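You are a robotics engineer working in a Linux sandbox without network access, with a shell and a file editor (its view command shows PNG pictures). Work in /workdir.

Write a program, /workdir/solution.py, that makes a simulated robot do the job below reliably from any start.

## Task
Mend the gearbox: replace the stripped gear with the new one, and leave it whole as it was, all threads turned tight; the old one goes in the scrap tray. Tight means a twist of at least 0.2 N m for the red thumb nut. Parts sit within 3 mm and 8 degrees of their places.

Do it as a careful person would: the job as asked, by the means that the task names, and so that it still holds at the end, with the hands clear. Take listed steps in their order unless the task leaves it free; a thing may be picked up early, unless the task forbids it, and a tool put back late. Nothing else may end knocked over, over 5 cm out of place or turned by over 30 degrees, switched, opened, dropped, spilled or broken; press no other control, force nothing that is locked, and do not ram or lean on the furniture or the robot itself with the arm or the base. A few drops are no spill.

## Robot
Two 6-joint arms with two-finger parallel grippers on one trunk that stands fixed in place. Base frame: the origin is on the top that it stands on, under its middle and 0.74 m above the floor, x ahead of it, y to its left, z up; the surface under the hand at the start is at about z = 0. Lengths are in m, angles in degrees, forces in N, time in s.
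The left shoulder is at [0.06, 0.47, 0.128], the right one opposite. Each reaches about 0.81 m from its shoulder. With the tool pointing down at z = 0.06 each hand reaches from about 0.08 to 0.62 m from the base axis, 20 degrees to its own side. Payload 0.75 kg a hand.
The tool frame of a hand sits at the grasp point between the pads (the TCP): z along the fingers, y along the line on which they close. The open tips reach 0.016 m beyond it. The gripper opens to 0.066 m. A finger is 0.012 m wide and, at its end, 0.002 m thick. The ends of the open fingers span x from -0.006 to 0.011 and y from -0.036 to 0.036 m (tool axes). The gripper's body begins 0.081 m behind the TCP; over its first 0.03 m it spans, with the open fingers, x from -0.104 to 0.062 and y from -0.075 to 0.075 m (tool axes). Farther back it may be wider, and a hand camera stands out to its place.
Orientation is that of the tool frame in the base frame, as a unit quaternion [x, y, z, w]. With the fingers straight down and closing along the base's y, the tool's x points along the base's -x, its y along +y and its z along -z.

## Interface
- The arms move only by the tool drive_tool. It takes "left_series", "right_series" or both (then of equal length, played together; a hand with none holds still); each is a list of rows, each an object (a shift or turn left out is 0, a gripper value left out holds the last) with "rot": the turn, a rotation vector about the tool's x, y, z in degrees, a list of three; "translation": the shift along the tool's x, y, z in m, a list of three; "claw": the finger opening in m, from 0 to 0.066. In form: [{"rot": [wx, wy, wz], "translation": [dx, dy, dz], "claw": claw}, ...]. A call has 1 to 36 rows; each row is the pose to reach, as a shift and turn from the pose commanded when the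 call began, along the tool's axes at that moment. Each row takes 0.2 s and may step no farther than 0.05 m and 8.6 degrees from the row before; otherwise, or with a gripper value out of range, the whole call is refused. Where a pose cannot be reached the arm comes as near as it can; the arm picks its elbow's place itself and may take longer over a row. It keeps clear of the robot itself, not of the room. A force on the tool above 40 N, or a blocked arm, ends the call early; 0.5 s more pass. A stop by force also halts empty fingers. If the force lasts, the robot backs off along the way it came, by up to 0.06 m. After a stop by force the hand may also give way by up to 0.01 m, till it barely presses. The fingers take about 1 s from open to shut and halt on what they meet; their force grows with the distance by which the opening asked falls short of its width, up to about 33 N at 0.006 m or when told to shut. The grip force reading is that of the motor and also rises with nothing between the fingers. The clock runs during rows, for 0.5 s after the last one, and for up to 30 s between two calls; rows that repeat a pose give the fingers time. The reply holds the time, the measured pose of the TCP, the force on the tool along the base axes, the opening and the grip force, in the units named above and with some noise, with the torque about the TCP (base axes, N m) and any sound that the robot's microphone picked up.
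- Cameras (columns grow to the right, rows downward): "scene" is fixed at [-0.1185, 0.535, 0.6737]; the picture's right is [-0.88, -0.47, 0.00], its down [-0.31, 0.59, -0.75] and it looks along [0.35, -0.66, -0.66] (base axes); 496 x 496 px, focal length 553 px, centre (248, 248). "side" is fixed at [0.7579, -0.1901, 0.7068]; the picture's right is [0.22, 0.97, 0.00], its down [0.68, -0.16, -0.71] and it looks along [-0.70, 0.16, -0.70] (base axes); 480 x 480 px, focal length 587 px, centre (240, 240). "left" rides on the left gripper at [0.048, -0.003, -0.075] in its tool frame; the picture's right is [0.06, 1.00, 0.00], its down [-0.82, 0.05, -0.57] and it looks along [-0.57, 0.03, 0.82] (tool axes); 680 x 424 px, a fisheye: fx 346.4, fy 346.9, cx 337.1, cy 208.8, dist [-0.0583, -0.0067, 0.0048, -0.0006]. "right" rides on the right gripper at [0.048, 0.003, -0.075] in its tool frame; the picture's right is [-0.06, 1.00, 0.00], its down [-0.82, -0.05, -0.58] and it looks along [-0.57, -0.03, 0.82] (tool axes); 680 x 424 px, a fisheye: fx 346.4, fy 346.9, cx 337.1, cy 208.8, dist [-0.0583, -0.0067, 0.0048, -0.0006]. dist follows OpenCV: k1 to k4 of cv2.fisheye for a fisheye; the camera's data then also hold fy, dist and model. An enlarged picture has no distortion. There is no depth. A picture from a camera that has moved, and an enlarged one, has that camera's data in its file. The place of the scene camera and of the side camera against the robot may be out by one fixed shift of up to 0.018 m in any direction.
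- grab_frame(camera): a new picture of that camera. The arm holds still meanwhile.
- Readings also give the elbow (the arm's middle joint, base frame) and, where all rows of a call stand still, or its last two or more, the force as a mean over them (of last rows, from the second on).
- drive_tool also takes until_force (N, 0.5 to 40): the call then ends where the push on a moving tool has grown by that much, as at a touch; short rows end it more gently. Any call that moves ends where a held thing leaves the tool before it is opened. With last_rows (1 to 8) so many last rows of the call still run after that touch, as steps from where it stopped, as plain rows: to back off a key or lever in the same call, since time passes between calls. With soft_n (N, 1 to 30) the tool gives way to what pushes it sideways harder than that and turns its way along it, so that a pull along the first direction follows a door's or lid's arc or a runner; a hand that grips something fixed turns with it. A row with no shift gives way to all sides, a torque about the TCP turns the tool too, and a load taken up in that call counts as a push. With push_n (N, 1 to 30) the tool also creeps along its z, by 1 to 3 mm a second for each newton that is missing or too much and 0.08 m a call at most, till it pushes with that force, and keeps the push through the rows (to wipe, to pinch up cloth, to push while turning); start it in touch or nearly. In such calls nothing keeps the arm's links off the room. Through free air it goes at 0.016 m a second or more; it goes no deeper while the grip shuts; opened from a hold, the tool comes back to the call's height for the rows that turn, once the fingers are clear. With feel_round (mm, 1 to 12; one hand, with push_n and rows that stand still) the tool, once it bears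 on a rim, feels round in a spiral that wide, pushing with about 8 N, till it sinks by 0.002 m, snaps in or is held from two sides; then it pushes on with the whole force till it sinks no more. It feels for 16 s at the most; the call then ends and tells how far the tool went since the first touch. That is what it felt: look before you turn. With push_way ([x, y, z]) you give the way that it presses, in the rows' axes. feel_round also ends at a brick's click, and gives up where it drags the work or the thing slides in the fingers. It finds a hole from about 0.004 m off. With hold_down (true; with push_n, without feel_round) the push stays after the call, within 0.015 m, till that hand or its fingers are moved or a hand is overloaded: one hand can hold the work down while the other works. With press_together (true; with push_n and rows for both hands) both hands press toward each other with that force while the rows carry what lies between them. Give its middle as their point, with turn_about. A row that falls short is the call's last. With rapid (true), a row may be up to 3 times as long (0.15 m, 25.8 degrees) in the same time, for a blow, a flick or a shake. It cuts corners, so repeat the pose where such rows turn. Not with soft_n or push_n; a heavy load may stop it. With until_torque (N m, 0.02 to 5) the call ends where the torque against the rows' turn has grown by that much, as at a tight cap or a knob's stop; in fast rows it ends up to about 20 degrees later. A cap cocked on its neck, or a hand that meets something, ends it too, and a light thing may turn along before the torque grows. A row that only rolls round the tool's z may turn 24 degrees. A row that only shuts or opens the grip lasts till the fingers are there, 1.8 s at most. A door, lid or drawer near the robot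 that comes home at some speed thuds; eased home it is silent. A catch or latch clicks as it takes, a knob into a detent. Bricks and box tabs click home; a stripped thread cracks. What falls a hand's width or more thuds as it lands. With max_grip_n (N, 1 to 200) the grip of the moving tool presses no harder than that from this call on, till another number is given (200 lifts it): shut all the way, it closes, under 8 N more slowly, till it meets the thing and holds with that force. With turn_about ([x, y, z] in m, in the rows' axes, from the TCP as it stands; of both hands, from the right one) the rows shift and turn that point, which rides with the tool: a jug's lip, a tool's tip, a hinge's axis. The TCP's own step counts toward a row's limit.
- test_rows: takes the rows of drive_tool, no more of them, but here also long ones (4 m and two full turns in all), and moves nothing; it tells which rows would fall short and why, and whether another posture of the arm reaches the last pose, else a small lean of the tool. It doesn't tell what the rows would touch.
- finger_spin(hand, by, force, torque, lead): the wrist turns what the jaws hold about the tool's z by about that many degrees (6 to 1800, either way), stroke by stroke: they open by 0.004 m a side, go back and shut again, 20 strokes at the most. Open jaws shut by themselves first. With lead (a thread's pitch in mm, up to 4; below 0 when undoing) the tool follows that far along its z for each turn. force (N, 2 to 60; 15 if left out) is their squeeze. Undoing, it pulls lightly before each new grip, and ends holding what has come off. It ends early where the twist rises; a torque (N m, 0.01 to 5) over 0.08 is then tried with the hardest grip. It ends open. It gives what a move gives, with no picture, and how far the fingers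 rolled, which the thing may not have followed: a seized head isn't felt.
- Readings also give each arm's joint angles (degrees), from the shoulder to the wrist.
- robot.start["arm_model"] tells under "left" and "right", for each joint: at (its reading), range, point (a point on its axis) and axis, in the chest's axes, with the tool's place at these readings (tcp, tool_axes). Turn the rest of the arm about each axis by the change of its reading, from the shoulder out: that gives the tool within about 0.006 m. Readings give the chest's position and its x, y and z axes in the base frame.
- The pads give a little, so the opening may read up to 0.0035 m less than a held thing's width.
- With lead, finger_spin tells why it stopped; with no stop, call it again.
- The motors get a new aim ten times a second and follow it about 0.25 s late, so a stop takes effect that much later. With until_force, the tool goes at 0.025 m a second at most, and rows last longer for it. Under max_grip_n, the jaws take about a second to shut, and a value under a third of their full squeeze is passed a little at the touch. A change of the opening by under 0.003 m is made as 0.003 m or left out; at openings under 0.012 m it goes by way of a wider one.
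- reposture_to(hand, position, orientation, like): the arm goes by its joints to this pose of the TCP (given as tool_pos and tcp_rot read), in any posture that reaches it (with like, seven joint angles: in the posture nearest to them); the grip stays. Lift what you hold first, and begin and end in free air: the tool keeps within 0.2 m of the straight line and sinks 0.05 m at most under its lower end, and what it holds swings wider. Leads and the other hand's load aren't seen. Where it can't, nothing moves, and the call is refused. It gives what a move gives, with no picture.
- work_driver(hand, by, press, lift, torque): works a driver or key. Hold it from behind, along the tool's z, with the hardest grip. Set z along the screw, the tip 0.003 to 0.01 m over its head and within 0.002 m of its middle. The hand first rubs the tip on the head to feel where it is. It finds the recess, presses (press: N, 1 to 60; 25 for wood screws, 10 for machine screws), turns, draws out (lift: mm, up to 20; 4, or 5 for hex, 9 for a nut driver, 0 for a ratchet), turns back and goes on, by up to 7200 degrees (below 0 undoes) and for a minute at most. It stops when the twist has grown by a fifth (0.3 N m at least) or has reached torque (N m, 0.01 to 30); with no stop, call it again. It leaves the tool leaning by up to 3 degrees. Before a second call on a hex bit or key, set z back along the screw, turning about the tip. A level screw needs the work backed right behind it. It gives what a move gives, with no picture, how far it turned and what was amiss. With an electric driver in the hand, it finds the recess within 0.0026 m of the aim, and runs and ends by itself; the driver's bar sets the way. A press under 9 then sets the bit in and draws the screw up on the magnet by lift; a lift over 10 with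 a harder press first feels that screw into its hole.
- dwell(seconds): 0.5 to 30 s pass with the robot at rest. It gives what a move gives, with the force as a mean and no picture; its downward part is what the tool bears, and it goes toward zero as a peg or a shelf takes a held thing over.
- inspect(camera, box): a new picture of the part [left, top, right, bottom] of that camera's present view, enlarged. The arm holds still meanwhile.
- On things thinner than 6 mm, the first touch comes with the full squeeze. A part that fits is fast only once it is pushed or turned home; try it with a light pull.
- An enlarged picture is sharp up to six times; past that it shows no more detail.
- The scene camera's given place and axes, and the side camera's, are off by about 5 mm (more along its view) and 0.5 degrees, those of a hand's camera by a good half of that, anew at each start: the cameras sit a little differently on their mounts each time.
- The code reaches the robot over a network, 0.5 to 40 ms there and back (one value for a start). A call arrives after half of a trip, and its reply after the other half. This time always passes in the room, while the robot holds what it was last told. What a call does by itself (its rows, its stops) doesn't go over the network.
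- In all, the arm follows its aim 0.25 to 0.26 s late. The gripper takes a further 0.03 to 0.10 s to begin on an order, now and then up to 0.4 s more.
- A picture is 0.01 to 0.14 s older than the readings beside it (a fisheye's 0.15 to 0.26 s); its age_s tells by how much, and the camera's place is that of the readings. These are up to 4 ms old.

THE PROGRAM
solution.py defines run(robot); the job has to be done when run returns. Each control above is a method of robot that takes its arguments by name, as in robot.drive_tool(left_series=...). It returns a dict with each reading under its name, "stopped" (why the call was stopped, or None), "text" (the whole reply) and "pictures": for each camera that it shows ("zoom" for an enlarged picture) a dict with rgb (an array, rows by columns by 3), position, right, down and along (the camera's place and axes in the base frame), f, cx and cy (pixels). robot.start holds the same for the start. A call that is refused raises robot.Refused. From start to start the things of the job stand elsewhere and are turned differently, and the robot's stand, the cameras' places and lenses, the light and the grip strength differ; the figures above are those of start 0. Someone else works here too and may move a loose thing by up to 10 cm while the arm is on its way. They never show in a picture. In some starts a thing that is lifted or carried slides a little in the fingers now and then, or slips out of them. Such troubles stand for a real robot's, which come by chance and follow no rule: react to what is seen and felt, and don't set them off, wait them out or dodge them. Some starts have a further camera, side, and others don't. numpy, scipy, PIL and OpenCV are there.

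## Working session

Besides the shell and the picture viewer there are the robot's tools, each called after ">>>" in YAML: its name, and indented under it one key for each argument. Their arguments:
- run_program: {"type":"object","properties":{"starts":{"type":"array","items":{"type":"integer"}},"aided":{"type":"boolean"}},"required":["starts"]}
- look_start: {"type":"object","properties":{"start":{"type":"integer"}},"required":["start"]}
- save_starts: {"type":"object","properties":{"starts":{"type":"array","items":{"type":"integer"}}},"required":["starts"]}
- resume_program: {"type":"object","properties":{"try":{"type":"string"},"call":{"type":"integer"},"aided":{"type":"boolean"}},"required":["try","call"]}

Start 0 reads:
clock: 0.0
left_tool_pos: [0.33, 0.1291, 0.242]
left_tcp_rot: [0.001, 1.0, 0.005, -0.004]
left_force: [0.6, 0.2, 0.4]
left_torque: [-0.01, -0.03, -0.01]
left_width: 0.066
left_gripper_force: 0.1
left_joint angles: [51.6, 16.1, 0.0, 65.9, 0.0, 98.8, 51.5]
left_elbow: [0.1469, 0.36, 0.4]
right_tool_pos: [0.3061, -0.179, 0.2426]
right_tcp_rot: [-0.001, 1.0, -0.003, -0.004]
right_force: [-0.3, -0.2, 0.1]
right_torque: [-0.03, 0.02, -0.01]
right_width: 0.066
right_gripper_force: 0.1
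right_joint angles: [49.8, 4.7, 0.0, 81.5, 0.0, 94.4, 49.6]
right_elbow: [0.1139, -0.406, 0.422]
chest position: [-0.0, 0.0001, 0.1279]
chest axes: [[1.0, 0.0, 0.0], [0.0, 1.0, 0.0], [0.0, 0.0, 1.0]]
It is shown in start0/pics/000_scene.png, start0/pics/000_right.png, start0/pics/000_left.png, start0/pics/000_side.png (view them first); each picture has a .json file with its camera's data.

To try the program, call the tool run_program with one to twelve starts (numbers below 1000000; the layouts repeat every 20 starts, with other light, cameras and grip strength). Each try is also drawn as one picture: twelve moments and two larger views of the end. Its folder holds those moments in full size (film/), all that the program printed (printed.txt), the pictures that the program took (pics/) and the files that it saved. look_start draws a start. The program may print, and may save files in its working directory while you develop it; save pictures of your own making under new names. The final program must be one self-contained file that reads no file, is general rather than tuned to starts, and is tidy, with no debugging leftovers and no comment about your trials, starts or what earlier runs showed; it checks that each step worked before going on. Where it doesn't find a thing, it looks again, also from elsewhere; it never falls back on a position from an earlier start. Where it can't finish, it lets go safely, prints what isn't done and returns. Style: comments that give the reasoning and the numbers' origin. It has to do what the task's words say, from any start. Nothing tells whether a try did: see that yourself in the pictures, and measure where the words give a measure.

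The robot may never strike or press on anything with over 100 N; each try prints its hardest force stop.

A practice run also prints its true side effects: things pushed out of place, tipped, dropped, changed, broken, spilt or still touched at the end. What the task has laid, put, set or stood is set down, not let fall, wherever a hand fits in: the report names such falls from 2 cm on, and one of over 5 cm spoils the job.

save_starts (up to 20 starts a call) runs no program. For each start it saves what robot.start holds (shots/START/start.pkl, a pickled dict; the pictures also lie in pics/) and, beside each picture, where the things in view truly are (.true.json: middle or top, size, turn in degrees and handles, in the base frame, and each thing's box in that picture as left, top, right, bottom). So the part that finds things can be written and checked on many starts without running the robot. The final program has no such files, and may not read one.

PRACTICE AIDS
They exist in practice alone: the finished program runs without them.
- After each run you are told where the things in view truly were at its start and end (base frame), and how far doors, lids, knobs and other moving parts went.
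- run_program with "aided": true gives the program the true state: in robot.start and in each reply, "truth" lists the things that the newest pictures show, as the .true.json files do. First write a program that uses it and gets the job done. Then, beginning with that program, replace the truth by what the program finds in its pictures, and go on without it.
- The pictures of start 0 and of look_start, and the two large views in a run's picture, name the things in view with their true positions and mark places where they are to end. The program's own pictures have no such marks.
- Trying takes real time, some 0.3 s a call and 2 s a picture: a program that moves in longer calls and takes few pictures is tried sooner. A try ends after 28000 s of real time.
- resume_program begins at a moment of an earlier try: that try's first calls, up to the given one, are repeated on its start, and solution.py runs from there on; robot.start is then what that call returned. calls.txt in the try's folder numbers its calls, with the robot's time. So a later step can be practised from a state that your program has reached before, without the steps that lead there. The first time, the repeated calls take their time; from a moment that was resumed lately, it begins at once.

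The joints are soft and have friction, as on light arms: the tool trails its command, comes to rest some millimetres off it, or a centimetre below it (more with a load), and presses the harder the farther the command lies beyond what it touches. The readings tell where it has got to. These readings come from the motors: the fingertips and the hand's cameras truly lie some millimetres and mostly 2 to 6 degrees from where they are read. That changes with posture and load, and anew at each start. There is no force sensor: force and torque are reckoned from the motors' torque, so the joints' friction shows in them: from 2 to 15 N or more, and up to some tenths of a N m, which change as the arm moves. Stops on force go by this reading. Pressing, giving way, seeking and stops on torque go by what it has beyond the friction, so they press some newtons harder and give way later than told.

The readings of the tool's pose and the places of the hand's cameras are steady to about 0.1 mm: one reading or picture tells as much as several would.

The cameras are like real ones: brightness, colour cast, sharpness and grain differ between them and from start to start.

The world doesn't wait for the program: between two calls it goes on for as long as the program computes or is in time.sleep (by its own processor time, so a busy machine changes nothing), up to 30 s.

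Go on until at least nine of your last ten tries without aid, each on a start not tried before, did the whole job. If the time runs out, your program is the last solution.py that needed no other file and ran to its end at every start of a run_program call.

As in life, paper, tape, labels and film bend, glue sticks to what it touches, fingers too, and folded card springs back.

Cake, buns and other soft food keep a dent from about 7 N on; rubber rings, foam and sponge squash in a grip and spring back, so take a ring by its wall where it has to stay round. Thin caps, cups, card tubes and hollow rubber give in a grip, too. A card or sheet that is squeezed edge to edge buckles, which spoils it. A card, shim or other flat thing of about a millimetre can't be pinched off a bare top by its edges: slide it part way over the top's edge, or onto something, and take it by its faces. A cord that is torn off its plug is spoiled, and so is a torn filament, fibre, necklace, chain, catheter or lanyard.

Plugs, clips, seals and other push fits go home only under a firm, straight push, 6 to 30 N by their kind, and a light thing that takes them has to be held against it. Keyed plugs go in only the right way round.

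```bash
cd /workdir; ls -laR . | head -50; cat start0/pics/*.json; nproc; free -g; python3 -V; pip list 2>/dev/null
```

```text
.:
total 16
drwxr-xr-x  4 agent agent 4096 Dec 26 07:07 .
drwxr-xr-x 22 root  root  4096 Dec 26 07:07 ..
drwxr-xr-x  2 agent agent 4096 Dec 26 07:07 pics
drwxr-xr-x  3 agent agent 4096 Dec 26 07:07 start0

./pics:
total 8
drwxr-xr-x 2 agent agent 4096 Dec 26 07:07 .
drwxr-xr-x 4 agent agent 4096 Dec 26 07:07 ..

./start0:
total 12
drwxr-xr-x 3 agent agent 4096 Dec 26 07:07 .
drwxr-xr-x 4 agent agent 4096 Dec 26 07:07 ..
drwxr-xr-x 2 agent agent 4096 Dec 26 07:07 pics

./start0/pics:
total 1492
drwxr-xr-x 2 agent agent   4096 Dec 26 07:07 .
drwxr-xr-x 3 agent agent   4096 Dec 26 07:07 ..
-rw-r--r-- 1 agent agent    275 Jan  1  1970 000_left.json
-rw-r--r-- 1 agent agent 425026 Jan  1  1970 000_left.png
-rw-r--r-- 1 agent agent    278 Jan  1  1970 000_right.json
-rw-r--r-- 1 agent agent 359453 Jan  1  1970 000_right.png
-rw-r--r-- 1 agent agent    199 Jan  1  1970 000_scene.json
-rw-r--r-- 1 agent agent 416930 Jan  1  1970 000_scene.png
-rw-r--r-- 1 agent agent    197 Jan  1  1970 000_side.json
-rw-r--r-- 1 agent agent 294967 Jan  1  1970 000_side.png
{"position": [0.2824, 0.1256, 0.3185], "right": [-0.0585, 0.9982, 0.0114], "down": [0.8216, 0.0417, 0.5685], "along": [0.567, 0.0426, -0.8226], "f": 346.4, "cx": 337.1, "cy": 208.8, "fy": 346.9, "dist": [-0.0583, -0.0067, 0.0048, -0.0006], "model": "fisheye", "age_s": 0.174}{"position": [0.2588, -0.1745, 0.3174], "right": [0.0572, 0.9983, -0.0074], "down": [0.821, -0.0428, 0.5694], "along": [0.5681, -0.0387, -0.8221], "f": 346.4, "cx": 337.1, "cy": 208.8, "fy": 346.9, "dist": [-0.0583, -0.0067, 0.0048, -0.0006], "model": "fisheye", "age_s": 0.239}{"position": [-0.1185, 0.535, 0.6737], "right": [-0.8841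, -0.4672, 0.0], "down": [-0.3098, 0.5863, -0.7485], "along": [0.3497, -0.6618, -0.6631], "f": 552.9, "cx": 248.0, "cy": 248.0, "age_s": 0.078}{"position": [0.7579, -0.1901, 0.7068], "right": [0.2232, 0.9748, 0.0], "down": [0.683, -0.1564, -0.7135], "along": [-0.6955, 0.1592, -0.7007], "f": 587.3, "cx": 240.0, "cy": 240.0, "age_s": 0.099}2
               total        used        free      shared  buff/cache   available
Mem:               3           0           3           0           0           3
Swap:              0           0           0
Python 3.13.15
```

View /workdir/start0/pics/000_scene.png

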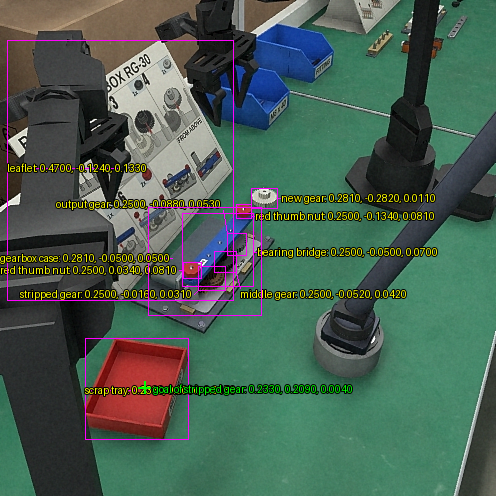

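View /workdir/start0/pics/000_right.png

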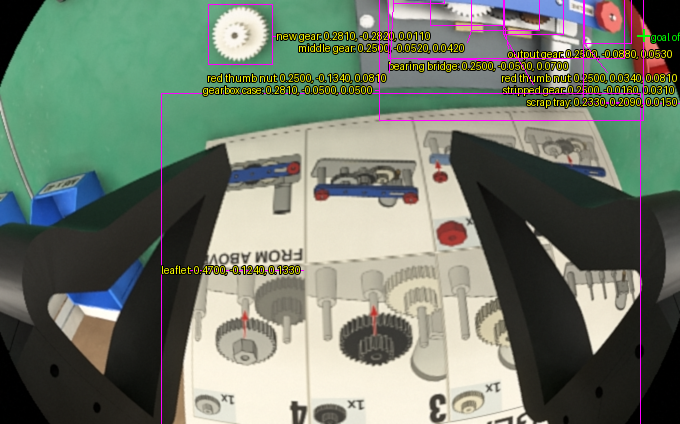

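View /workdir/start0/pics/000_left.png

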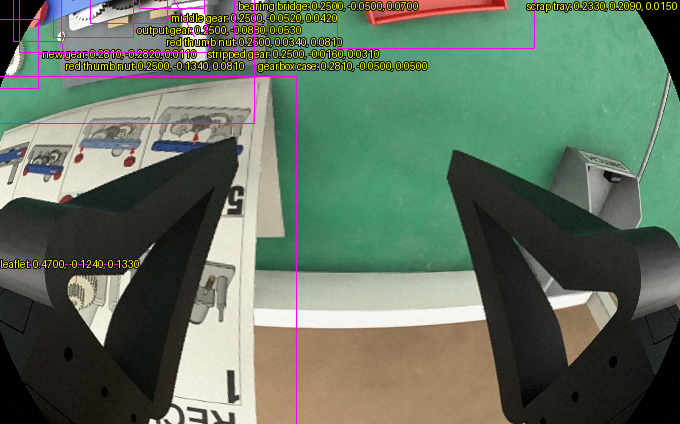

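View /workdir/start0/pics/000_side.png

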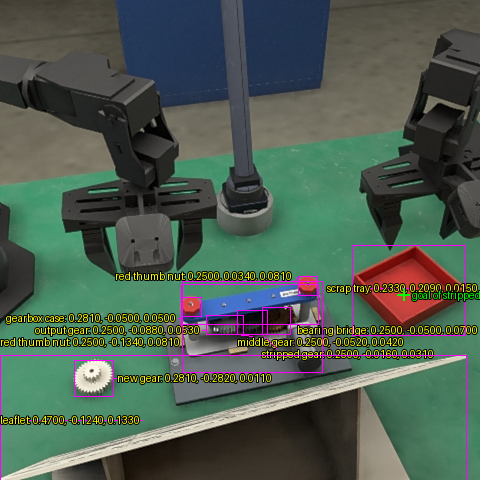

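>>> save_starts:
  starts: [0,1,2,3,4,5,6,7,8,9,10,11,12,13,14,15,16,17,18,19]

```text
shots/0: start.pkl, pics/000_scene.true.json, pics/000_right.true.json, pics/000_left.true.json, pics/000_side.true.json
shots/1: start.pkl, pics/000_scene.true.json, pics/000_right.true.json, pics/000_left.true.json, pics/000_side.true.json
shots/2: start.pkl, pics/000_scene.true.json, pics/000_right.true.json, pics/000_left.true.json, pics/000_side.true.json
shots/3: start.pkl, pics/000_scene.true.json, pics/000_right.true.json, pics/000_left.true.json, pics/000_side.true.json
shots/4: start.pkl, pics/000_scene.true.json, pics/000_right.true.json, pics/000_left.true.json, pics/000_side.true.json
shots/5: start.pkl, pics/000_scene.true.json, pics/000_right.true.json, pics/000_left.true.json, pics/000_side.true.json
shots/6: start.pkl, pics/000_scene.true.json, pics/000_right.true.json, pics/000_left.true.json, pics/000_side.true.json
shots/7: start.pkl, pics/000_scene.true.json, pics/000_right.true.json, pics/000_left.true.json, pics/000_side.true.json
shots/8: start.pkl, pics/000_scene.true.json, pics/000_right.true.json, pics/000_left.true.json, pics/000_side.true.json
shots/9: start.pkl, pics/000_scene.true.json, pics/000_right.true.json, pics/000_left.true.json, pics/000_side.true.json
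shots/10: start.pkl, pics/000_scene.true.json, pics/000_right.true.json, pics/000_left.true.json, pics/000_side.true.json
shots/11: start.pkl, pics/000_scene.true.json, pics/000_right.true.json, pics/000_left.true.json, pics/000_side.true.json
shots/12: start.pkl, pics/000_scene.true.json, pics/000_right.true.json, pics/000_left.true.json, pics/000_side.true.json
shots/13: start.pkl, pics/000_scene.true.json, pics/000_right.true.json, pics/000_left.true.json, pics/000_side.true.json
shots/14: start.pkl, pics/000_scene.true.json, pics/000_right.true.json, pics/000_left.true.json, pics/000_side.true.json
shots/15: start.pkl, pics/000_scene.true.json, pics/000_right.true.json, pics/000_left.true.json, pics/000_side.true.json
shots/16: start.pkl, pics/000_scene.true.json, pics/000_right.true.json, pics/000_left.true.json, pics/000_side.true.json
shots/17: start.pkl, pics/000_scene.true.json, pics/000_right.true.json, pics/000_left.true.json, pics/000_side.true.json
shots/18: start.pkl, pics/000_scene.true.json, pics/000_right.true.json, pics/000_left.true.json, pics/000_side.true.json
shots/19: start.pkl, pics/000_scene.true.json, pics/000_right.true.json, pics/000_left.true.json, pics/000_side.true.json
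```

```bash
cd /workdir; ls -R shots | head -40; python3 -c "
import numpy, scipy, cv2, PIL; print(numpy.__version__, scipy.__version__, cv2.__version__, PIL.__version__)"; python3 -c "import matplotlib; print(matplotlib.__version__)"; python3 -c "import torch"; python3 -c "import sklearn"; python3 -c "import numba"; which gcc g++ cc
```

```text
shots:
0
1
10
11
12
13
14
15
16
17
18
19
2
3
4
5
6
7
8
9

shots/0:
pics
start.pkl

shots/0/pics:
000_left.json
000_left.png
000_left.true.json
000_right.json
000_right.png
000_right.true.json
000_scene.json
000_scene.png
000_scene.true.json
000_side.json
000_side.png
000_side.true.json

2.3.5 1.16.1 4.12.0 12.3.0Traceback (most recent call last):
  File "<string>", line 1, in <module>
    import matplotlib; print(matplotlib.__version__)
    ^^^^^^^^^^^^^^^^^
ModuleNotFoundError: No module named 'matplotlib'
Traceback (most recent call last):
  File "<string>", line 1, in <module>
    import torch
ModuleNotFoundError: No module named 'torch'
Traceback (most recent call last):
  File "<string>", line 1, in <module>
    import sklearn
ModuleNotFoundError: No module named 'sklearn'
Traceback (most recent call last):
  File "<string>", line 1, in <module>
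    import numba
ModuleNotFoundError: No module named 'numba'
which: no gcc in (/usr/local/sbin:/usr/local/bin:/usr/sbin:/usr/bin:/sbin:/bin)
which: no g++ in (/usr/local/sbin:/usr/local/bin:/usr/sbin:/usr/bin:/sbin:/bin)
which: no cc in (/usr/local/sbin:/usr/local/bin:/usr/sbin:/usr/bin:/sbin:/bin)
```

```bash
cd /workdir; cat shots/0/pics/000_scene.true.json; echo; python3 -c "
import pickle, pprint
d=pickle.load(open('shots/0/start.pkl','rb'))
for k,v in d.items():
    if k=='pictures':
        for c,p in v.items(): print(c,{a:(b if a!='rgb' else b.shape) for a,b in p.items()})
    else: print(k, v)
"
```

```text
{"time_s": 0.0, "things": [{"name": "new gear", "centre": [0.281, -0.282, 0.011], "size": [0.05, 0.05, 0.022], "yaw": -120.0, "tilt": 0, "foot_top_z": [0.0, 0.022], "box": [251, 188, 277, 208]}, {"name": "middle gear", "centre": [0.25, -0.052, 0.042], "size": [0.05, 0.05, 0.022], "yaw": -90.0, "tilt": 0, "foot_top_z": [0.031, 0.053], "box": [214, 251, 236, 272]}, {"name": "output gear", "centre": [0.25, -0.088, 0.053], "size": [0.05, 0.05, 0.022], "yaw": -90.0, "tilt": 0, "foot_top_z": [0.042, 0.064], "box": [227, 233, 246, 255]}, {"name": "bearing bridge", "centre": [0.25, -0.05, 0.07], "size": [0.196, 0.03, 0.009], "yaw": -90.0, "tilt": 0, "foot_top_z": [0.065, 0.074], "box": [182, 213, 253, 286]}, {"name": "red thumb nut", "centre": [0.25, 0.034, 0.081], "size": [0.028, 0.028, 0.015], "yaw": -90.0, "tilt": 0, "foot_top_z": [0.074, 0.089], "box": [183, 262, 201, 278]}, {"name": "red thumb nut", "centre": [0.25, -0.134, 0.081], "size": [0.028, 0.028, 0.015], "yaw": -90.0, "tilt": 0, "foot_top_z": [0.074, 0.089], "box": [236, 204, 251, 218]}, {"name": "stripped gear", "centre": [0.25, -0.016, 0.031], "size": [0.05, 0.05, 0.022], "yaw": -90.0, "tilt": 0, "foot_top_z":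 [0.02, 0.042], "box": [198, 266, 225, 290]}, {"name": "scrap tray", "top": [0.233, 0.209, 0.004], "size": [0.118, 0.098], "yaw": -72.0}, {"name": "leaflet", "centre": [0.47, -0.124, 0.133], "size": [0.42, 0.193, 0.265], "yaw": -86.0, "tilt": 0, "foot_top_z": [0.0, 0.265], "box": [7, 40, 233, 300]}, {"name": "scrap tray", "centre": [0.233, 0.209, 0.015], "size": [0.13, 0.11, 0.03], "yaw": -72.0, "tilt": 0, "foot_top_z": [0.0, 0.03], "box": [85, 338, 188, 439]}, {"name": "gearbox case", "centre": [0.281, -0.05, 0.05], "size": [0.196, 0.126, 0.084], "yaw": -90.0, "tilt": 0, "foot_top_z": [0.008, 0.092], "box": [148, 207, 261, 315]}]}
stopped None
text clock: 0.0
left_tool_pos: [0.33, 0.1291, 0.242]
left_tcp_rot: [0.001, 1.0, 0.005, -0.004]
left_force: [0.6, 0.2, 0.4]
left_torque: [-0.01, -0.03, -0.01]
left_width: 0.066
left_gripper_force: 0.1
left_joint angles: [51.6, 16.1, 0.0, 65.9, 0.0, 98.8, 51.5]
left_elbow: [0.1469, 0.36, 0.4]
right_tool_pos: [0.3061, -0.179, 0.2426]
right_tcp_rot: [-0.001, 1.0, -0.003, -0.004]
right_force: [-0.3, -0.2, 0.1]
right_torque: [-0.03, 0.02, -0.01]
right_width: 0.066
right_gripper_force: 0.1
right_joint angles: [49.8, 4.7, 0.0, 81.5, 0.0, 94.4, 49.6]
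right_elbow: [0.1139, -0.406, 0.422]
chest position: [-0.0, 0.0001, 0.1279]
chest axes: [[1.0, 0.0, 0.0], [0.0, 1.0, 0.0], [0.0, 0.0, 1.0]]
clock 0.0
left_tool_pos [0.33, 0.1291, 0.242]
left_tcp_rot [0.001, 1.0, 0.005, -0.004]
left_force [0.6, 0.2, 0.4]
left_torque [-0.01, -0.03, -0.01]
left_width 0.066
left_gripper_force 0.1
left_joint angles [51.6, 16.1, 0.0, 65.9, 0.0, 98.8, 51.5]
left_elbow [0.1469, 0.36, 0.4]
right_tool_pos [0.3061, -0.179, 0.2426]
right_tcp_rot [-0.001, 1.0, -0.003, -0.004]
right_force [-0.3, -0.2, 0.1]
right_torque [-0.03, 0.02, -0.01]
right_width 0.066
right_gripper_force 0.1
right_joint angles [49.8, 4.7, 0.0, 81.5, 0.0, 94.4, 49.6]
right_elbow [0.1139, -0.406, 0.422]
chest position [-0.0, 0.0001, 0.1279]
chest axes [[1.0, 0.0, 0.0], [0.0, 1.0, 0.0], [0.0, 0.0, 1.0]]
scene {'position': array([-0.1185,  0.535 ,  0.6737]), 'right': array([-0.8841, -0.4672,  0.    ]), 'down': array([-0.3098,  0.5863, -0.7485]), 'along': array([ 0.3497, -0.6618, -0.6631]), 'f': 552.9, 'cx': 248.0, 'cy': 248.0, 'age_s': 0.078, 'rgb': (496, 496, 3)}
right {'position': array([ 0.2588, -0.1745,  0.3174]), 'right': array([ 0.0572,  0.9983, -0.0074]), 'down': array([ 0.821 , -0.0428,  0.5694]), 'along': array([ 0.5681, -0.0387, -0.8221]), 'f': 346.4, 'cx': 337.1, 'cy': 208.8, 'fy': 346.9, 'dist': array([-0.0583, -0.0067,  0.0048, -0.0006]), 'model': 'fisheye', 'age_s': 0.239, 'rgb': (424, 680, 3)}
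left {'position': array([0.2824, 0.1256, 0.3185]), 'right': array([-0.0585,  0.9982,  0.0114]), 'down': array([0.8216, 0.0417, 0.5685]), 'along': array([ 0.567 ,  0.0426, -0.8226]), 'f': 346.4, 'cx': 337.1, 'cy': 208.8, 'fy': 346.9, 'dist': array([-0.0583, -0.0067,  0.0048, -0.0006]), 'model': 'fisheye', 'age_s': 0.174, 'rgb': (424, 680, 3)}
side {'position': array([ 0.7579, -0.1901,  0.7068]), 'right': array([0.2232, 0.9748, 0.    ]), 'down': array([ 0.683 , -0.1564, -0.7135]), 'along': array([-0.6955,  0.1592, -0.7007]), 'f': 587.3, 'cx': 240.0, 'cy': 240.0, 'age_s': 0.099, 'rgb': (480, 480, 3)}
arm_model {'left': {'at': [51.62, 16.11, 0.0, 65.85, 0.0, 98.8, 51.48], 'range': [[-175.0, 175.0], [-104.0, 70.0], [0.0, 0.0], [2.0, 178.0], [-175.0, 175.0], [-105.0, 126.0], [-175.0, 175.0]], 'point': [[0.06, 0.47, -0.048], [0.06, 0.47, 0.0], [0.06, 0.47, 0.0], [0.1472, 0.3599, 0.2717], [0.2702, 0.2046, 0.2997], [0.3316, 0.127, 0.3137], [0.3308, 0.1281, 0.2089]], 'axis': [[0.0, 0.0, -1.0], [0.7839, 0.6209, 0.0], [0.0, 0.0, 0.0], [0.7839, 0.6209, 0.0], [-0.6148, 0.7762, -0.1398], [0.7839, 0.6209, 0.0], [0.0083, -0.0105, 0.9999]], 'slides': [False, False, False, False, False, False, False], 'tcp': [0.33, 0.1291, 0.1139], 'tool_axes': [[-1.0, 0.0016, 0.0076], [0.0017, 0.9999, 0.0104], [-0.0076, 0.0105, -0.9999]]}, 'right': {'at': [49.76, 4.66, 0.0, 81.5, 0.03, 94.42, 49.59], 'range': [[-175.0, 175.0], [-104.0, 70.0], [0.0, 0.0], [2.0, 178.0], [-175.0, 175.0], [-105.0, 126.0], [-175.0, 175.0]], 'point': [[0.06, -0.47, -0.048], [0.06, -0.47, 0.0], [0.06, -0.47, 0.0], [0.1141, -0.4061, 0.2942], [0.243, -0.2538, 0.3076], [0.3075, -0.1776, 0.3143], [0.3067, -0.1784, 0.2096]], 'axis': [[0.0, 0.0, 1.0], [-0.7633, 0.646, 0.0], [0.0, 0.0, 0.0], [-0.7633, 0.646, 0.0], [0.6445, 0.7616, 0.067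], [-0.7634, 0.646, 0.0006], [-0.007, -0.0074, -0.9999]], 'slides': [False, False, False, False, False, False, False], 'tcp': [0.3061, -0.1791, 0.1146], 'tool_axes': [[-1.0, -0.0022, 0.0062], [-0.0022, 1.0, -0.0073], [-0.0062, -0.0074, -1.0]]}}
```

```bash
cd /workdir; python3 -c "
import json,glob,pickle
for s in range(20):
    T={}
    for f in sorted(glob.glob(f'shots/{s}/pics/*.true.json')):
        d=json.load(open(f))
        d=d['things'] if isinstance(d,dict) and 'things' in d else d
        if s==0: print(type(d))
        for t in d:
            k=t['name']
            T.setdefault(k,[])
            v={a:b for a,b in t.items() if a not in('box','name')}
            if v not in T[k]: T[k].append(v)
    print(s)
    for k,v in T.items(): print('   ',k,v)
" | head -60
```

```text
<class 'list'>
<class 'list'>
<class 'list'>
<class 'list'>
0
    new gear [{'centre': [0.281, -0.282, 0.011], 'size': [0.05, 0.05, 0.022], 'yaw': -120.0, 'tilt': 0, 'foot_top_z': [0.0, 0.022]}]
    middle gear [{'centre': [0.25, -0.052, 0.042], 'size': [0.05, 0.05, 0.022], 'yaw': -90.0, 'tilt': 0, 'foot_top_z': [0.031, 0.053]}]
    output gear [{'centre': [0.25, -0.088, 0.053], 'size': [0.05, 0.05, 0.022], 'yaw': -90.0, 'tilt': 0, 'foot_top_z': [0.042, 0.064]}]
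    bearing bridge [{'centre': [0.25, -0.05, 0.07], 'size': [0.196, 0.03, 0.009], 'yaw': -90.0, 'tilt': 0, 'foot_top_z': [0.065, 0.074]}]
    red thumb nut [{'centre': [0.25, 0.034, 0.081], 'size': [0.028, 0.028, 0.015], 'yaw': -90.0, 'tilt': 0, 'foot_top_z': [0.074, 0.089]}, {'centre': [0.25, -0.134, 0.081], 'size': [0.028, 0.028, 0.015], 'yaw': -90.0, 'tilt': 0, 'foot_top_z': [0.074, 0.089]}]
    stripped gear [{'centre': [0.25, -0.016, 0.031], 'size': [0.05, 0.05, 0.022], 'yaw': -90.0, 'tilt': 0, 'foot_top_z': [0.02, 0.042]}]
    scrap tray [{'top': [0.233, 0.209, 0.004], 'size': [0.118, 0.098], 'yaw': -72.0}, {'centre': [0.233, 0.209, 0.015], 'size': [0.13, 0.11, 0.03], 'yaw': -72.0, 'tilt': 0, 'foot_top_z': [0.0, 0.03]}]
    leaflet [{'centre': [0.47, -0.124, 0.133], 'size': [0.42, 0.193, 0.265], 'yaw': -86.0, 'tilt': 0, 'foot_top_z': [0.0, 0.265]}]
    gearbox case [{'centre': [0.281, -0.05, 0.05], 'size': [0.196, 0.126, 0.084], 'yaw': -90.0, 'tilt': 0, 'foot_top_z': [0.008, 0.092]}]
1
    new gear [{'centre': [0.083, -0.117, 0.011], 'size': [0.05, 0.05, 0.022], 'yaw': 14.0, 'tilt': 0, 'foot_top_z': [0.0, 0.022]}]
    middle gear [{'centre': [0.15, 0.048, 0.042], 'size': [0.05, 0.05, 0.022], 'yaw': -90.0, 'tilt': 0, 'foot_top_z': [0.031, 0.053]}]
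    output gear [{'centre': [0.15, 0.012, 0.053], 'size': [0.05, 0.05, 0.022], 'yaw': -90.0, 'tilt': 0, 'foot_top_z': [0.042, 0.064]}]
    bearing bridge [{'centre': [0.15, 0.05, 0.07], 'size': [0.196, 0.03, 0.009], 'yaw': -90.0, 'tilt': 0, 'foot_top_z': [0.065, 0.074]}]
    red thumb nut [{'centre': [0.15, 0.134, 0.081], 'size': [0.028, 0.028, 0.015], 'yaw': -90.0, 'tilt': 0, 'foot_top_z': [0.074, 0.089]}, {'centre': [0.15, -0.034, 0.081], 'size': [0.028, 0.028, 0.015], 'yaw': -90.0, 'tilt': 0, 'foot_top_z': [0.074, 0.089]}]
    stripped gear [{'centre': [0.15, 0.084, 0.031], 'size': [0.05, 0.05, 0.022], 'yaw': -90.0, 'tilt': 0, 'foot_top_z': [0.02, 0.042]}]
    scrap tray [{'top': [0.093, 0.277, 0.004], 'size': [0.118, 0.098], 'yaw': -73.0}, {'centre': [0.093, 0.277, 0.015], 'size': [0.13, 0.11, 0.03], 'yaw': -73.0, 'tilt': 0, 'foot_top_z': [0.0, 0.03]}]
    parts bin [{'centre': [0.4, -0.5, 0.043], 'size': [0.14, 0.19, 0.085], 'yaw': -88.0, 'tilt': 0, 'foot_top_z': [0.0, 0.085]}]
    hex bolt [{'centre': [0.388, -0.466, 0.009], 'size': [0.046, 0.015, 0.013], 'yaw': -90.0, 'tilt': 4, 'foot_top_z': [0.001, 0.017]}, {'centre': [0.41, -0.466, 0.009], 'size': [0.046, 0.015, 0.013], 'yaw': -86.0, 'tilt': 4, 'foot_top_z': [0.001, 0.017]}, {'centre': [0.369, -0.53, 0.009], 'size': [0.046, 0.015, 0.013], 'yaw': -87.0, 'tilt': 4, 'foot_top_z': [0.001, 0.017]}, {'centre': [0.476, -0.464, 0.009], 'size': [0.046, 0.015, 0.013], 'yaw': -89.0, 'tilt': 4, 'foot_top_z': [0.001, 0.017]}]
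    limit switch [{'centre': [0.325, 0.56, 0.013], 'size': [0.028, 0.016, 0.018], 'yaw': -93.0, 'tilt': 0, 'foot_top_z': [0.004, 0.022]}, {'centre': [0.384, 0.56, 0.013], 'size': [0.028, 0.016, 0.018], 'yaw': -94.0, 'tilt': 0, 'foot_top_z': [0.004, 0.022]}]
2
    new gear [{'centre': [0.307, -0.239, 0.011], 'size': [0.05, 0.05, 0.022], 'yaw': 139.0, 'tilt': 0, 'foot_top_z': [0.0, 0.022]}]
    middle gear [{'centre': [0.2, -0.052, 0.042], 'size': [0.05, 0.05, 0.022], 'yaw': -90.0, 'tilt': 0, 'foot_top_z': [0.031, 0.053]}]
    output gear [{'centre': [0.2, -0.088, 0.053], 'size': [0.05, 0.05, 0.022], 'yaw': -90.0, 'tilt': 0, 'foot_top_z': [0.042, 0.064]}]
    bearing bridge [{'centre': [0.2, -0.05, 0.07], 'size': [0.196, 0.03, 0.009], 'yaw': -90.0, 'tilt': 0, 'foot_top_z': [0.065, 0.074]}]
    red thumb nut [{'centre': [0.2, 0.034, 0.081], 'size': [0.028, 0.028, 0.015], 'yaw': -90.0, 'tilt': 0, 'foot_top_z': [0.074, 0.089]}, {'centre': [0.2, -0.134, 0.081], 'size': [0.028, 0.028, 0.015], 'yaw': -90.0, 'tilt': 0, 'foot_top_z': [0.074, 0.089]}]
    stripped gear [{'centre': [0.2, -0.016, 0.031], 'size': [0.05, 0.05, 0.022], 'yaw': -90.0, 'tilt': 0, 'foot_top_z': [0.02, 0.042]}]
    scrap tray [{'top': [0.209, 0.219, 0.004], 'size': [0.118, 0.098], 'yaw': -57.0}, {'centre': [0.209, 0.219, 0.015], 'size': [0.13, 0.11, 0.03], 'yaw': -57.0, 'tilt': 0, 'foot_top_z': [0.0, 0.03]}]
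    leaflet [{'centre': [0.464, -0.039, 0.133], 'size': [0.42, 0.193, 0.265], 'yaw': -90.0, 'tilt': 0, 'foot_top_z': [0.0, 0.265]}]
    gearbox case [{'centre': [0.231, -0.05, 0.05], 'size': [0.196, 0.126, 0.084], 'yaw': -90.0, 'tilt': 0, 'foot_top_z': [0.008, 0.092]}]
    parts bin [{'centre': [0.45, 0.5, 0.043], 'size': [0.14, 0.19, 0.085], 'yaw': -92.0, 'tilt': 0, 'foot_top_z': [0.0, 0.085]}]
3
    new gear [{'centre': [0.249, -0.145, 0.011], 'size': [0.05, 0.05, 0.022], 'yaw': -93.0, 'tilt': 0, 'foot_top_z': [0.0, 0.022]}]
    middle gear [{'centre': [0.25, 0.048, 0.042], 'size': [0.05, 0.05, 0.022], 'yaw': -90.0, 'tilt': 0, 'foot_top_z': [0.031, 0.053]}]
    output gear [{'centre': [0.25, 0.012, 0.053], 'size': [0.05, 0.05, 0.022], 'yaw': -90.0, 'tilt': 0, 'foot_top_z': [0.042, 0.064]}]
    bearing bridge [{'centre': [0.25, 0.05, 0.07], 'size': [0.196, 0.03, 0.009], 'yaw': -90.0, 'tilt': 0, 'foot_top_z': [0.065, 0.074]}]
    red thumb nut [{'centre': [0.25, 0.134, 0.081], 'size': [0.028, 0.028, 0.015], 'yaw': -90.0, 'tilt': 0, 'foot_top_z': [0.074, 0.089]}, {'centre': [0.25, -0.034, 0.081], 'size': [0.028, 0.028, 0.015], 'yaw': -90.0, 'tilt': 0, 'foot_top_z': [0.074, 0.089]}]
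    stripped gear [{'centre': [0.25, 0.084, 0.031], 'size': [0.05, 0.05, 0.022], 'yaw': -90.0, 'tilt': 0, 'foot_top_z': [0.02, 0.042]}]
    scrap tray [{'top': [0.27, 0.26, 0.004], 'size': [0.118, 0.098], 'yaw': -105.0}, {'centre': [0.27, 0.26, 0.015], 'size': [0.13, 0.11, 0.03], 'yaw': -105.0, 'tilt': 0, 'foot_top_z': [0.0, 0.03]}]
    gearbox case [{'centre': [0.281, 0.05, 0.05], 'size': [0.196, 0.126, 0.084], 'yaw': -90.0, 'tilt': 0, 'foot_top_z': [0.008, 0.092]}]
    leaflet [{'centre': [0.487, 0.028, 0.133], 'size': [0.42, 0.193, 0.265], 'yaw': -93.0, 'tilt': 0, 'foot_top_z': [0.0, 0.265]}]
    parts bin [{'centre': [0.5, 0.6, 0.043], 'size': [0.14, 0.19, 0.085], 'yaw': -92.0, 'tilt': 0, 'foot_top_z': [0.0, 0.085]}]
    limit switch [{'centre': [0.428, 0.645, 0.013], 'size': [0.028, 0.016, 0.018], 'yaw': -90.0, 'tilt': 0, 'foot_top_z': [0.004, 0.022]}]
4
    new gear [{'centre': [0.295, -0.184, 0.011], 'size': [0.05, 0.05, 0.022], 'yaw': -100.0, 'tilt': 0, 'foot_top_z': [0.0, 0.022]}]
    middle gear [{'centre': [0.3, -0.002, 0.042], 'size': [0.05, 0.05, 0.022], 'yaw': -90.0, 'tilt': 0, 'foot_top_z': [0.031, 0.053]}]
    output gear [{'centre': [0.3, -0.038, 0.053], 'size': [0.05, 0.05, 0.022], 'yaw': -90.0, 'tilt': 0, 'foot_top_z': [0.042, 0.064]}]
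    bearing bridge [{'centre': [0.3, 0.0, 0.07], 'size': [0.196, 0.03, 0.009], 'yaw': -90.0, 'tilt': 0, 'foot_top_z': [0.065, 0.074]}]
    red thumb nut [{'centre': [0.3, 0.084, 0.081], 'size': [0.028, 0.028, 0.015], 'yaw': -90.0, 'tilt': 0, 'foot_top_z': [0.074, 0.089]}, {'centre': [0.3, -0.084, 0.081], 'size': [0.028, 0.028, 0.015], 'yaw': -90.0, 'tilt': 0, 'foot_top_z': [0.074, 0.089]}]
    stripped gear [{'centre': [0.3, 0.034, 0.031], 'size': [0.05, 0.05, 0.022], 'yaw': -90.0, 'tilt': 0, 'foot_top_z': [0.02, 0.042]}]
    scrap tray [{'top': [0.324, 0.216, 0.004], 'size': [0.118, 0.098], 'yaw': -68.0}, {'centre': [0.324, 0.216, 0.015], 'size': [0.13, 0.11, 0.03], 'yaw': -68.0, 'tilt': 0, 'foot_top_z': [0.0, 0.03]}]
    gearbox case [{'centre': [0.331, 0.0, 0.05], 'size': [0.196, 0.126, 0.084], 'yaw': -90.0, 'tilt': 0, 'foot_top_z': [0.008, 0.092]}]
    leaflet [{'centre': [0.561, 0.115, 0.133], 'size': [0.42, 0.193, 0.265], 'yaw': -91.0, 'tilt': 0, 'foot_top_z': [0.0, 0.265]}]
5
    new gear [{'centre': [0.292, -0.244, 0.011], 'size': [0.05, 0.05, 0.022], 'yaw': 29.0, 'tilt': 0, 'foot_top_z': [0.0, 0.022]}]Traceback (most recent call last):
  File "<string>", line 15, in <module>
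    for k,v in T.items(): print('   ',k,v)
                          ~~~~~^^^^^^^^^^^
BrokenPipeError: [Errno 32] Broken pipe
```

```bash
cd /workdir; python3 -c "
import json,glob,pickle
for s in range(20):
    T={}
    for f in sorted(glob.glob(f'shots/{s}/pics/*.true.json')):
        d=json.load(open(f))['things']
        for t in d:
            if 'centre' not in t: continue
            k=t['name']
            T.setdefault(k,[])
            v=(*t['centre'][:2],t['yaw'])
            if v not in T[k]: T[k].append(v)
    d=pickle.load(open(f'shots/{s}/start.pkl','rb'))
    print(s,'bridge',T['bearing bridge'],'strip',T.get('stripped gear'),'new',T['new gear'],'tray',T['scrap tray'],'leaf',T['leaflet'] if 'leaflet' in T else None,'case',T['gearbox case'], list(d['pictures']), d['left_tool_pos'],d['right_tool_pos'], d['chest position'], [k for k in T if k not in ('bearing bridge','stripped gear','new gear','scrap tray','leaflet','gearbox case','middle gear','output gear','red thumb nut')])
"
python3 -c "
import pickle,numpy as np,cv2
ims=[]
for s in range(20):
    d=pickle.load(open(f'/workdir/shots/{s}/start.pkl','rb'))
    p=d['pictures']['scene']
    print(s,p['rgb'].shape,p['position'],p['f'],d['pictures']['left']['rgb'].shape,d['pictures']['left']['f'])
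    ims.append(cv2.resize(p['rgb'][:,:,::-1],(400,400)))
cv2.imwrite('/tmp/m.png',np.vstack([np.hstack(ims[i*5:i*5+5]) for i in range(4)]))
"
```

```text
0 bridge [(0.25, -0.05, -90.0)] strip [(0.25, -0.016, -90.0)] new [(0.281, -0.282, -120.0)] tray [(0.233, 0.209, -72.0)] leaf [(0.47, -0.124, -86.0)] case [(0.281, -0.05, -90.0)] ['scene', 'right', 'left', 'side'] [0.33, 0.1291, 0.242] [0.3061, -0.179, 0.2426] [-0.0, 0.0001, 0.1279] []
0 (496, 496, 3) [-0.1185  0.535   0.6737] 552.9 (424, 680, 3) 346.4
1 (496, 496, 3) [-0.6056  0.8298  0.8271] 681.4 (424, 680, 3) 346.4
2 (496, 496, 3) [-0.2055  0.5593  0.6535] 586.8 (424, 680, 3) 346.4
3 (496, 496, 3) [-0.1746 -0.3177  0.6858] 591.4 (424, 680, 3) 346.4
4 (496, 496, 3) [-0.1595 -0.4416  0.6242] 629.8 (424, 680, 3) 346.4
5 (496, 496, 3) [-0.0964 -0.3544  0.8197] 530.0 (424, 680, 3) 346.4
6 (496, 496, 3) [-0.3247 -0.6054  1.0323] 681.4 (424, 680, 3) 346.4
7 (496, 496, 3) [-0.5326  0.579   0.9339] 681.4 (424, 680, 3) 346.4
8 (496, 496, 3) [-0.3196 -0.5488  1.1183] 681.4 (424, 680, 3) 346.4
9 (496, 496, 3) [-0.1225  0.3387  0.7969] 530.7 (424, 680, 3) 346.4
10 (496, 496, 3) [-0.1074  0.5224  0.6597] 658.9 (424, 680, 3) 346.4
11 (496, 496, 3) [-0.2329 -0.3524  0.8488] 475.2 (424, 680, 3) 346.4
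12 (496, 496, 3) [-0.2718 -0.4481  0.8522] 526.9 (424, 680, 3) 346.4
13 (496, 496, 3) [ 0.8628 -0.1687  0.6153] 563.3 (424, 680, 3) 346.4
14 (496, 496, 3) [-0.2906  0.5195  0.6703] 577.4 (424, 680, 3) 346.4
15 (496, 496, 3) [ 0.1152 -0.4396  0.8452] 533.3 (424, 680, 3) 346.4
16 (496, 496, 3) [-0.2974  0.6411  0.6438] 625.1 (424, 680, 3) 346.4
17 (496, 496, 3) [-0.2004  0.5213  0.7684] 586.7 (424, 680, 3) 346.4
18 (496, 496, 3) [-0.2505 -0.3286  0.6597] 595.1 (424, 680, 3) 346.4
19 (496, 496, 3) [-0.2709 -0.4988  0.6663] 565.0 (424, 680, 3) 346.4Traceback (most recent call last):
  File "<string>", line 14, in <module>
    print(s,'bridge',T['bearing bridge'],'strip',T.get('stripped gear'),'new',T['new gear'],'tray',T['scrap tray'],'leaf',T['leaflet'] if 'leaflet' in T else None,'case',T['gearbox case'], list(d['pictures']), d['left_tool_pos'],d['right_tool_pos'], d['chest position'], [k for k in T if k not in ('bearing bridge','stripped gear','new gear','scrap tray','leaflet','gearbox case','middle gear','output gear','red thumb nut')])
                                                                                                                                                                          ~^^^^^^^^^^^^^^^^
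KeyError: 'gearbox case'
```

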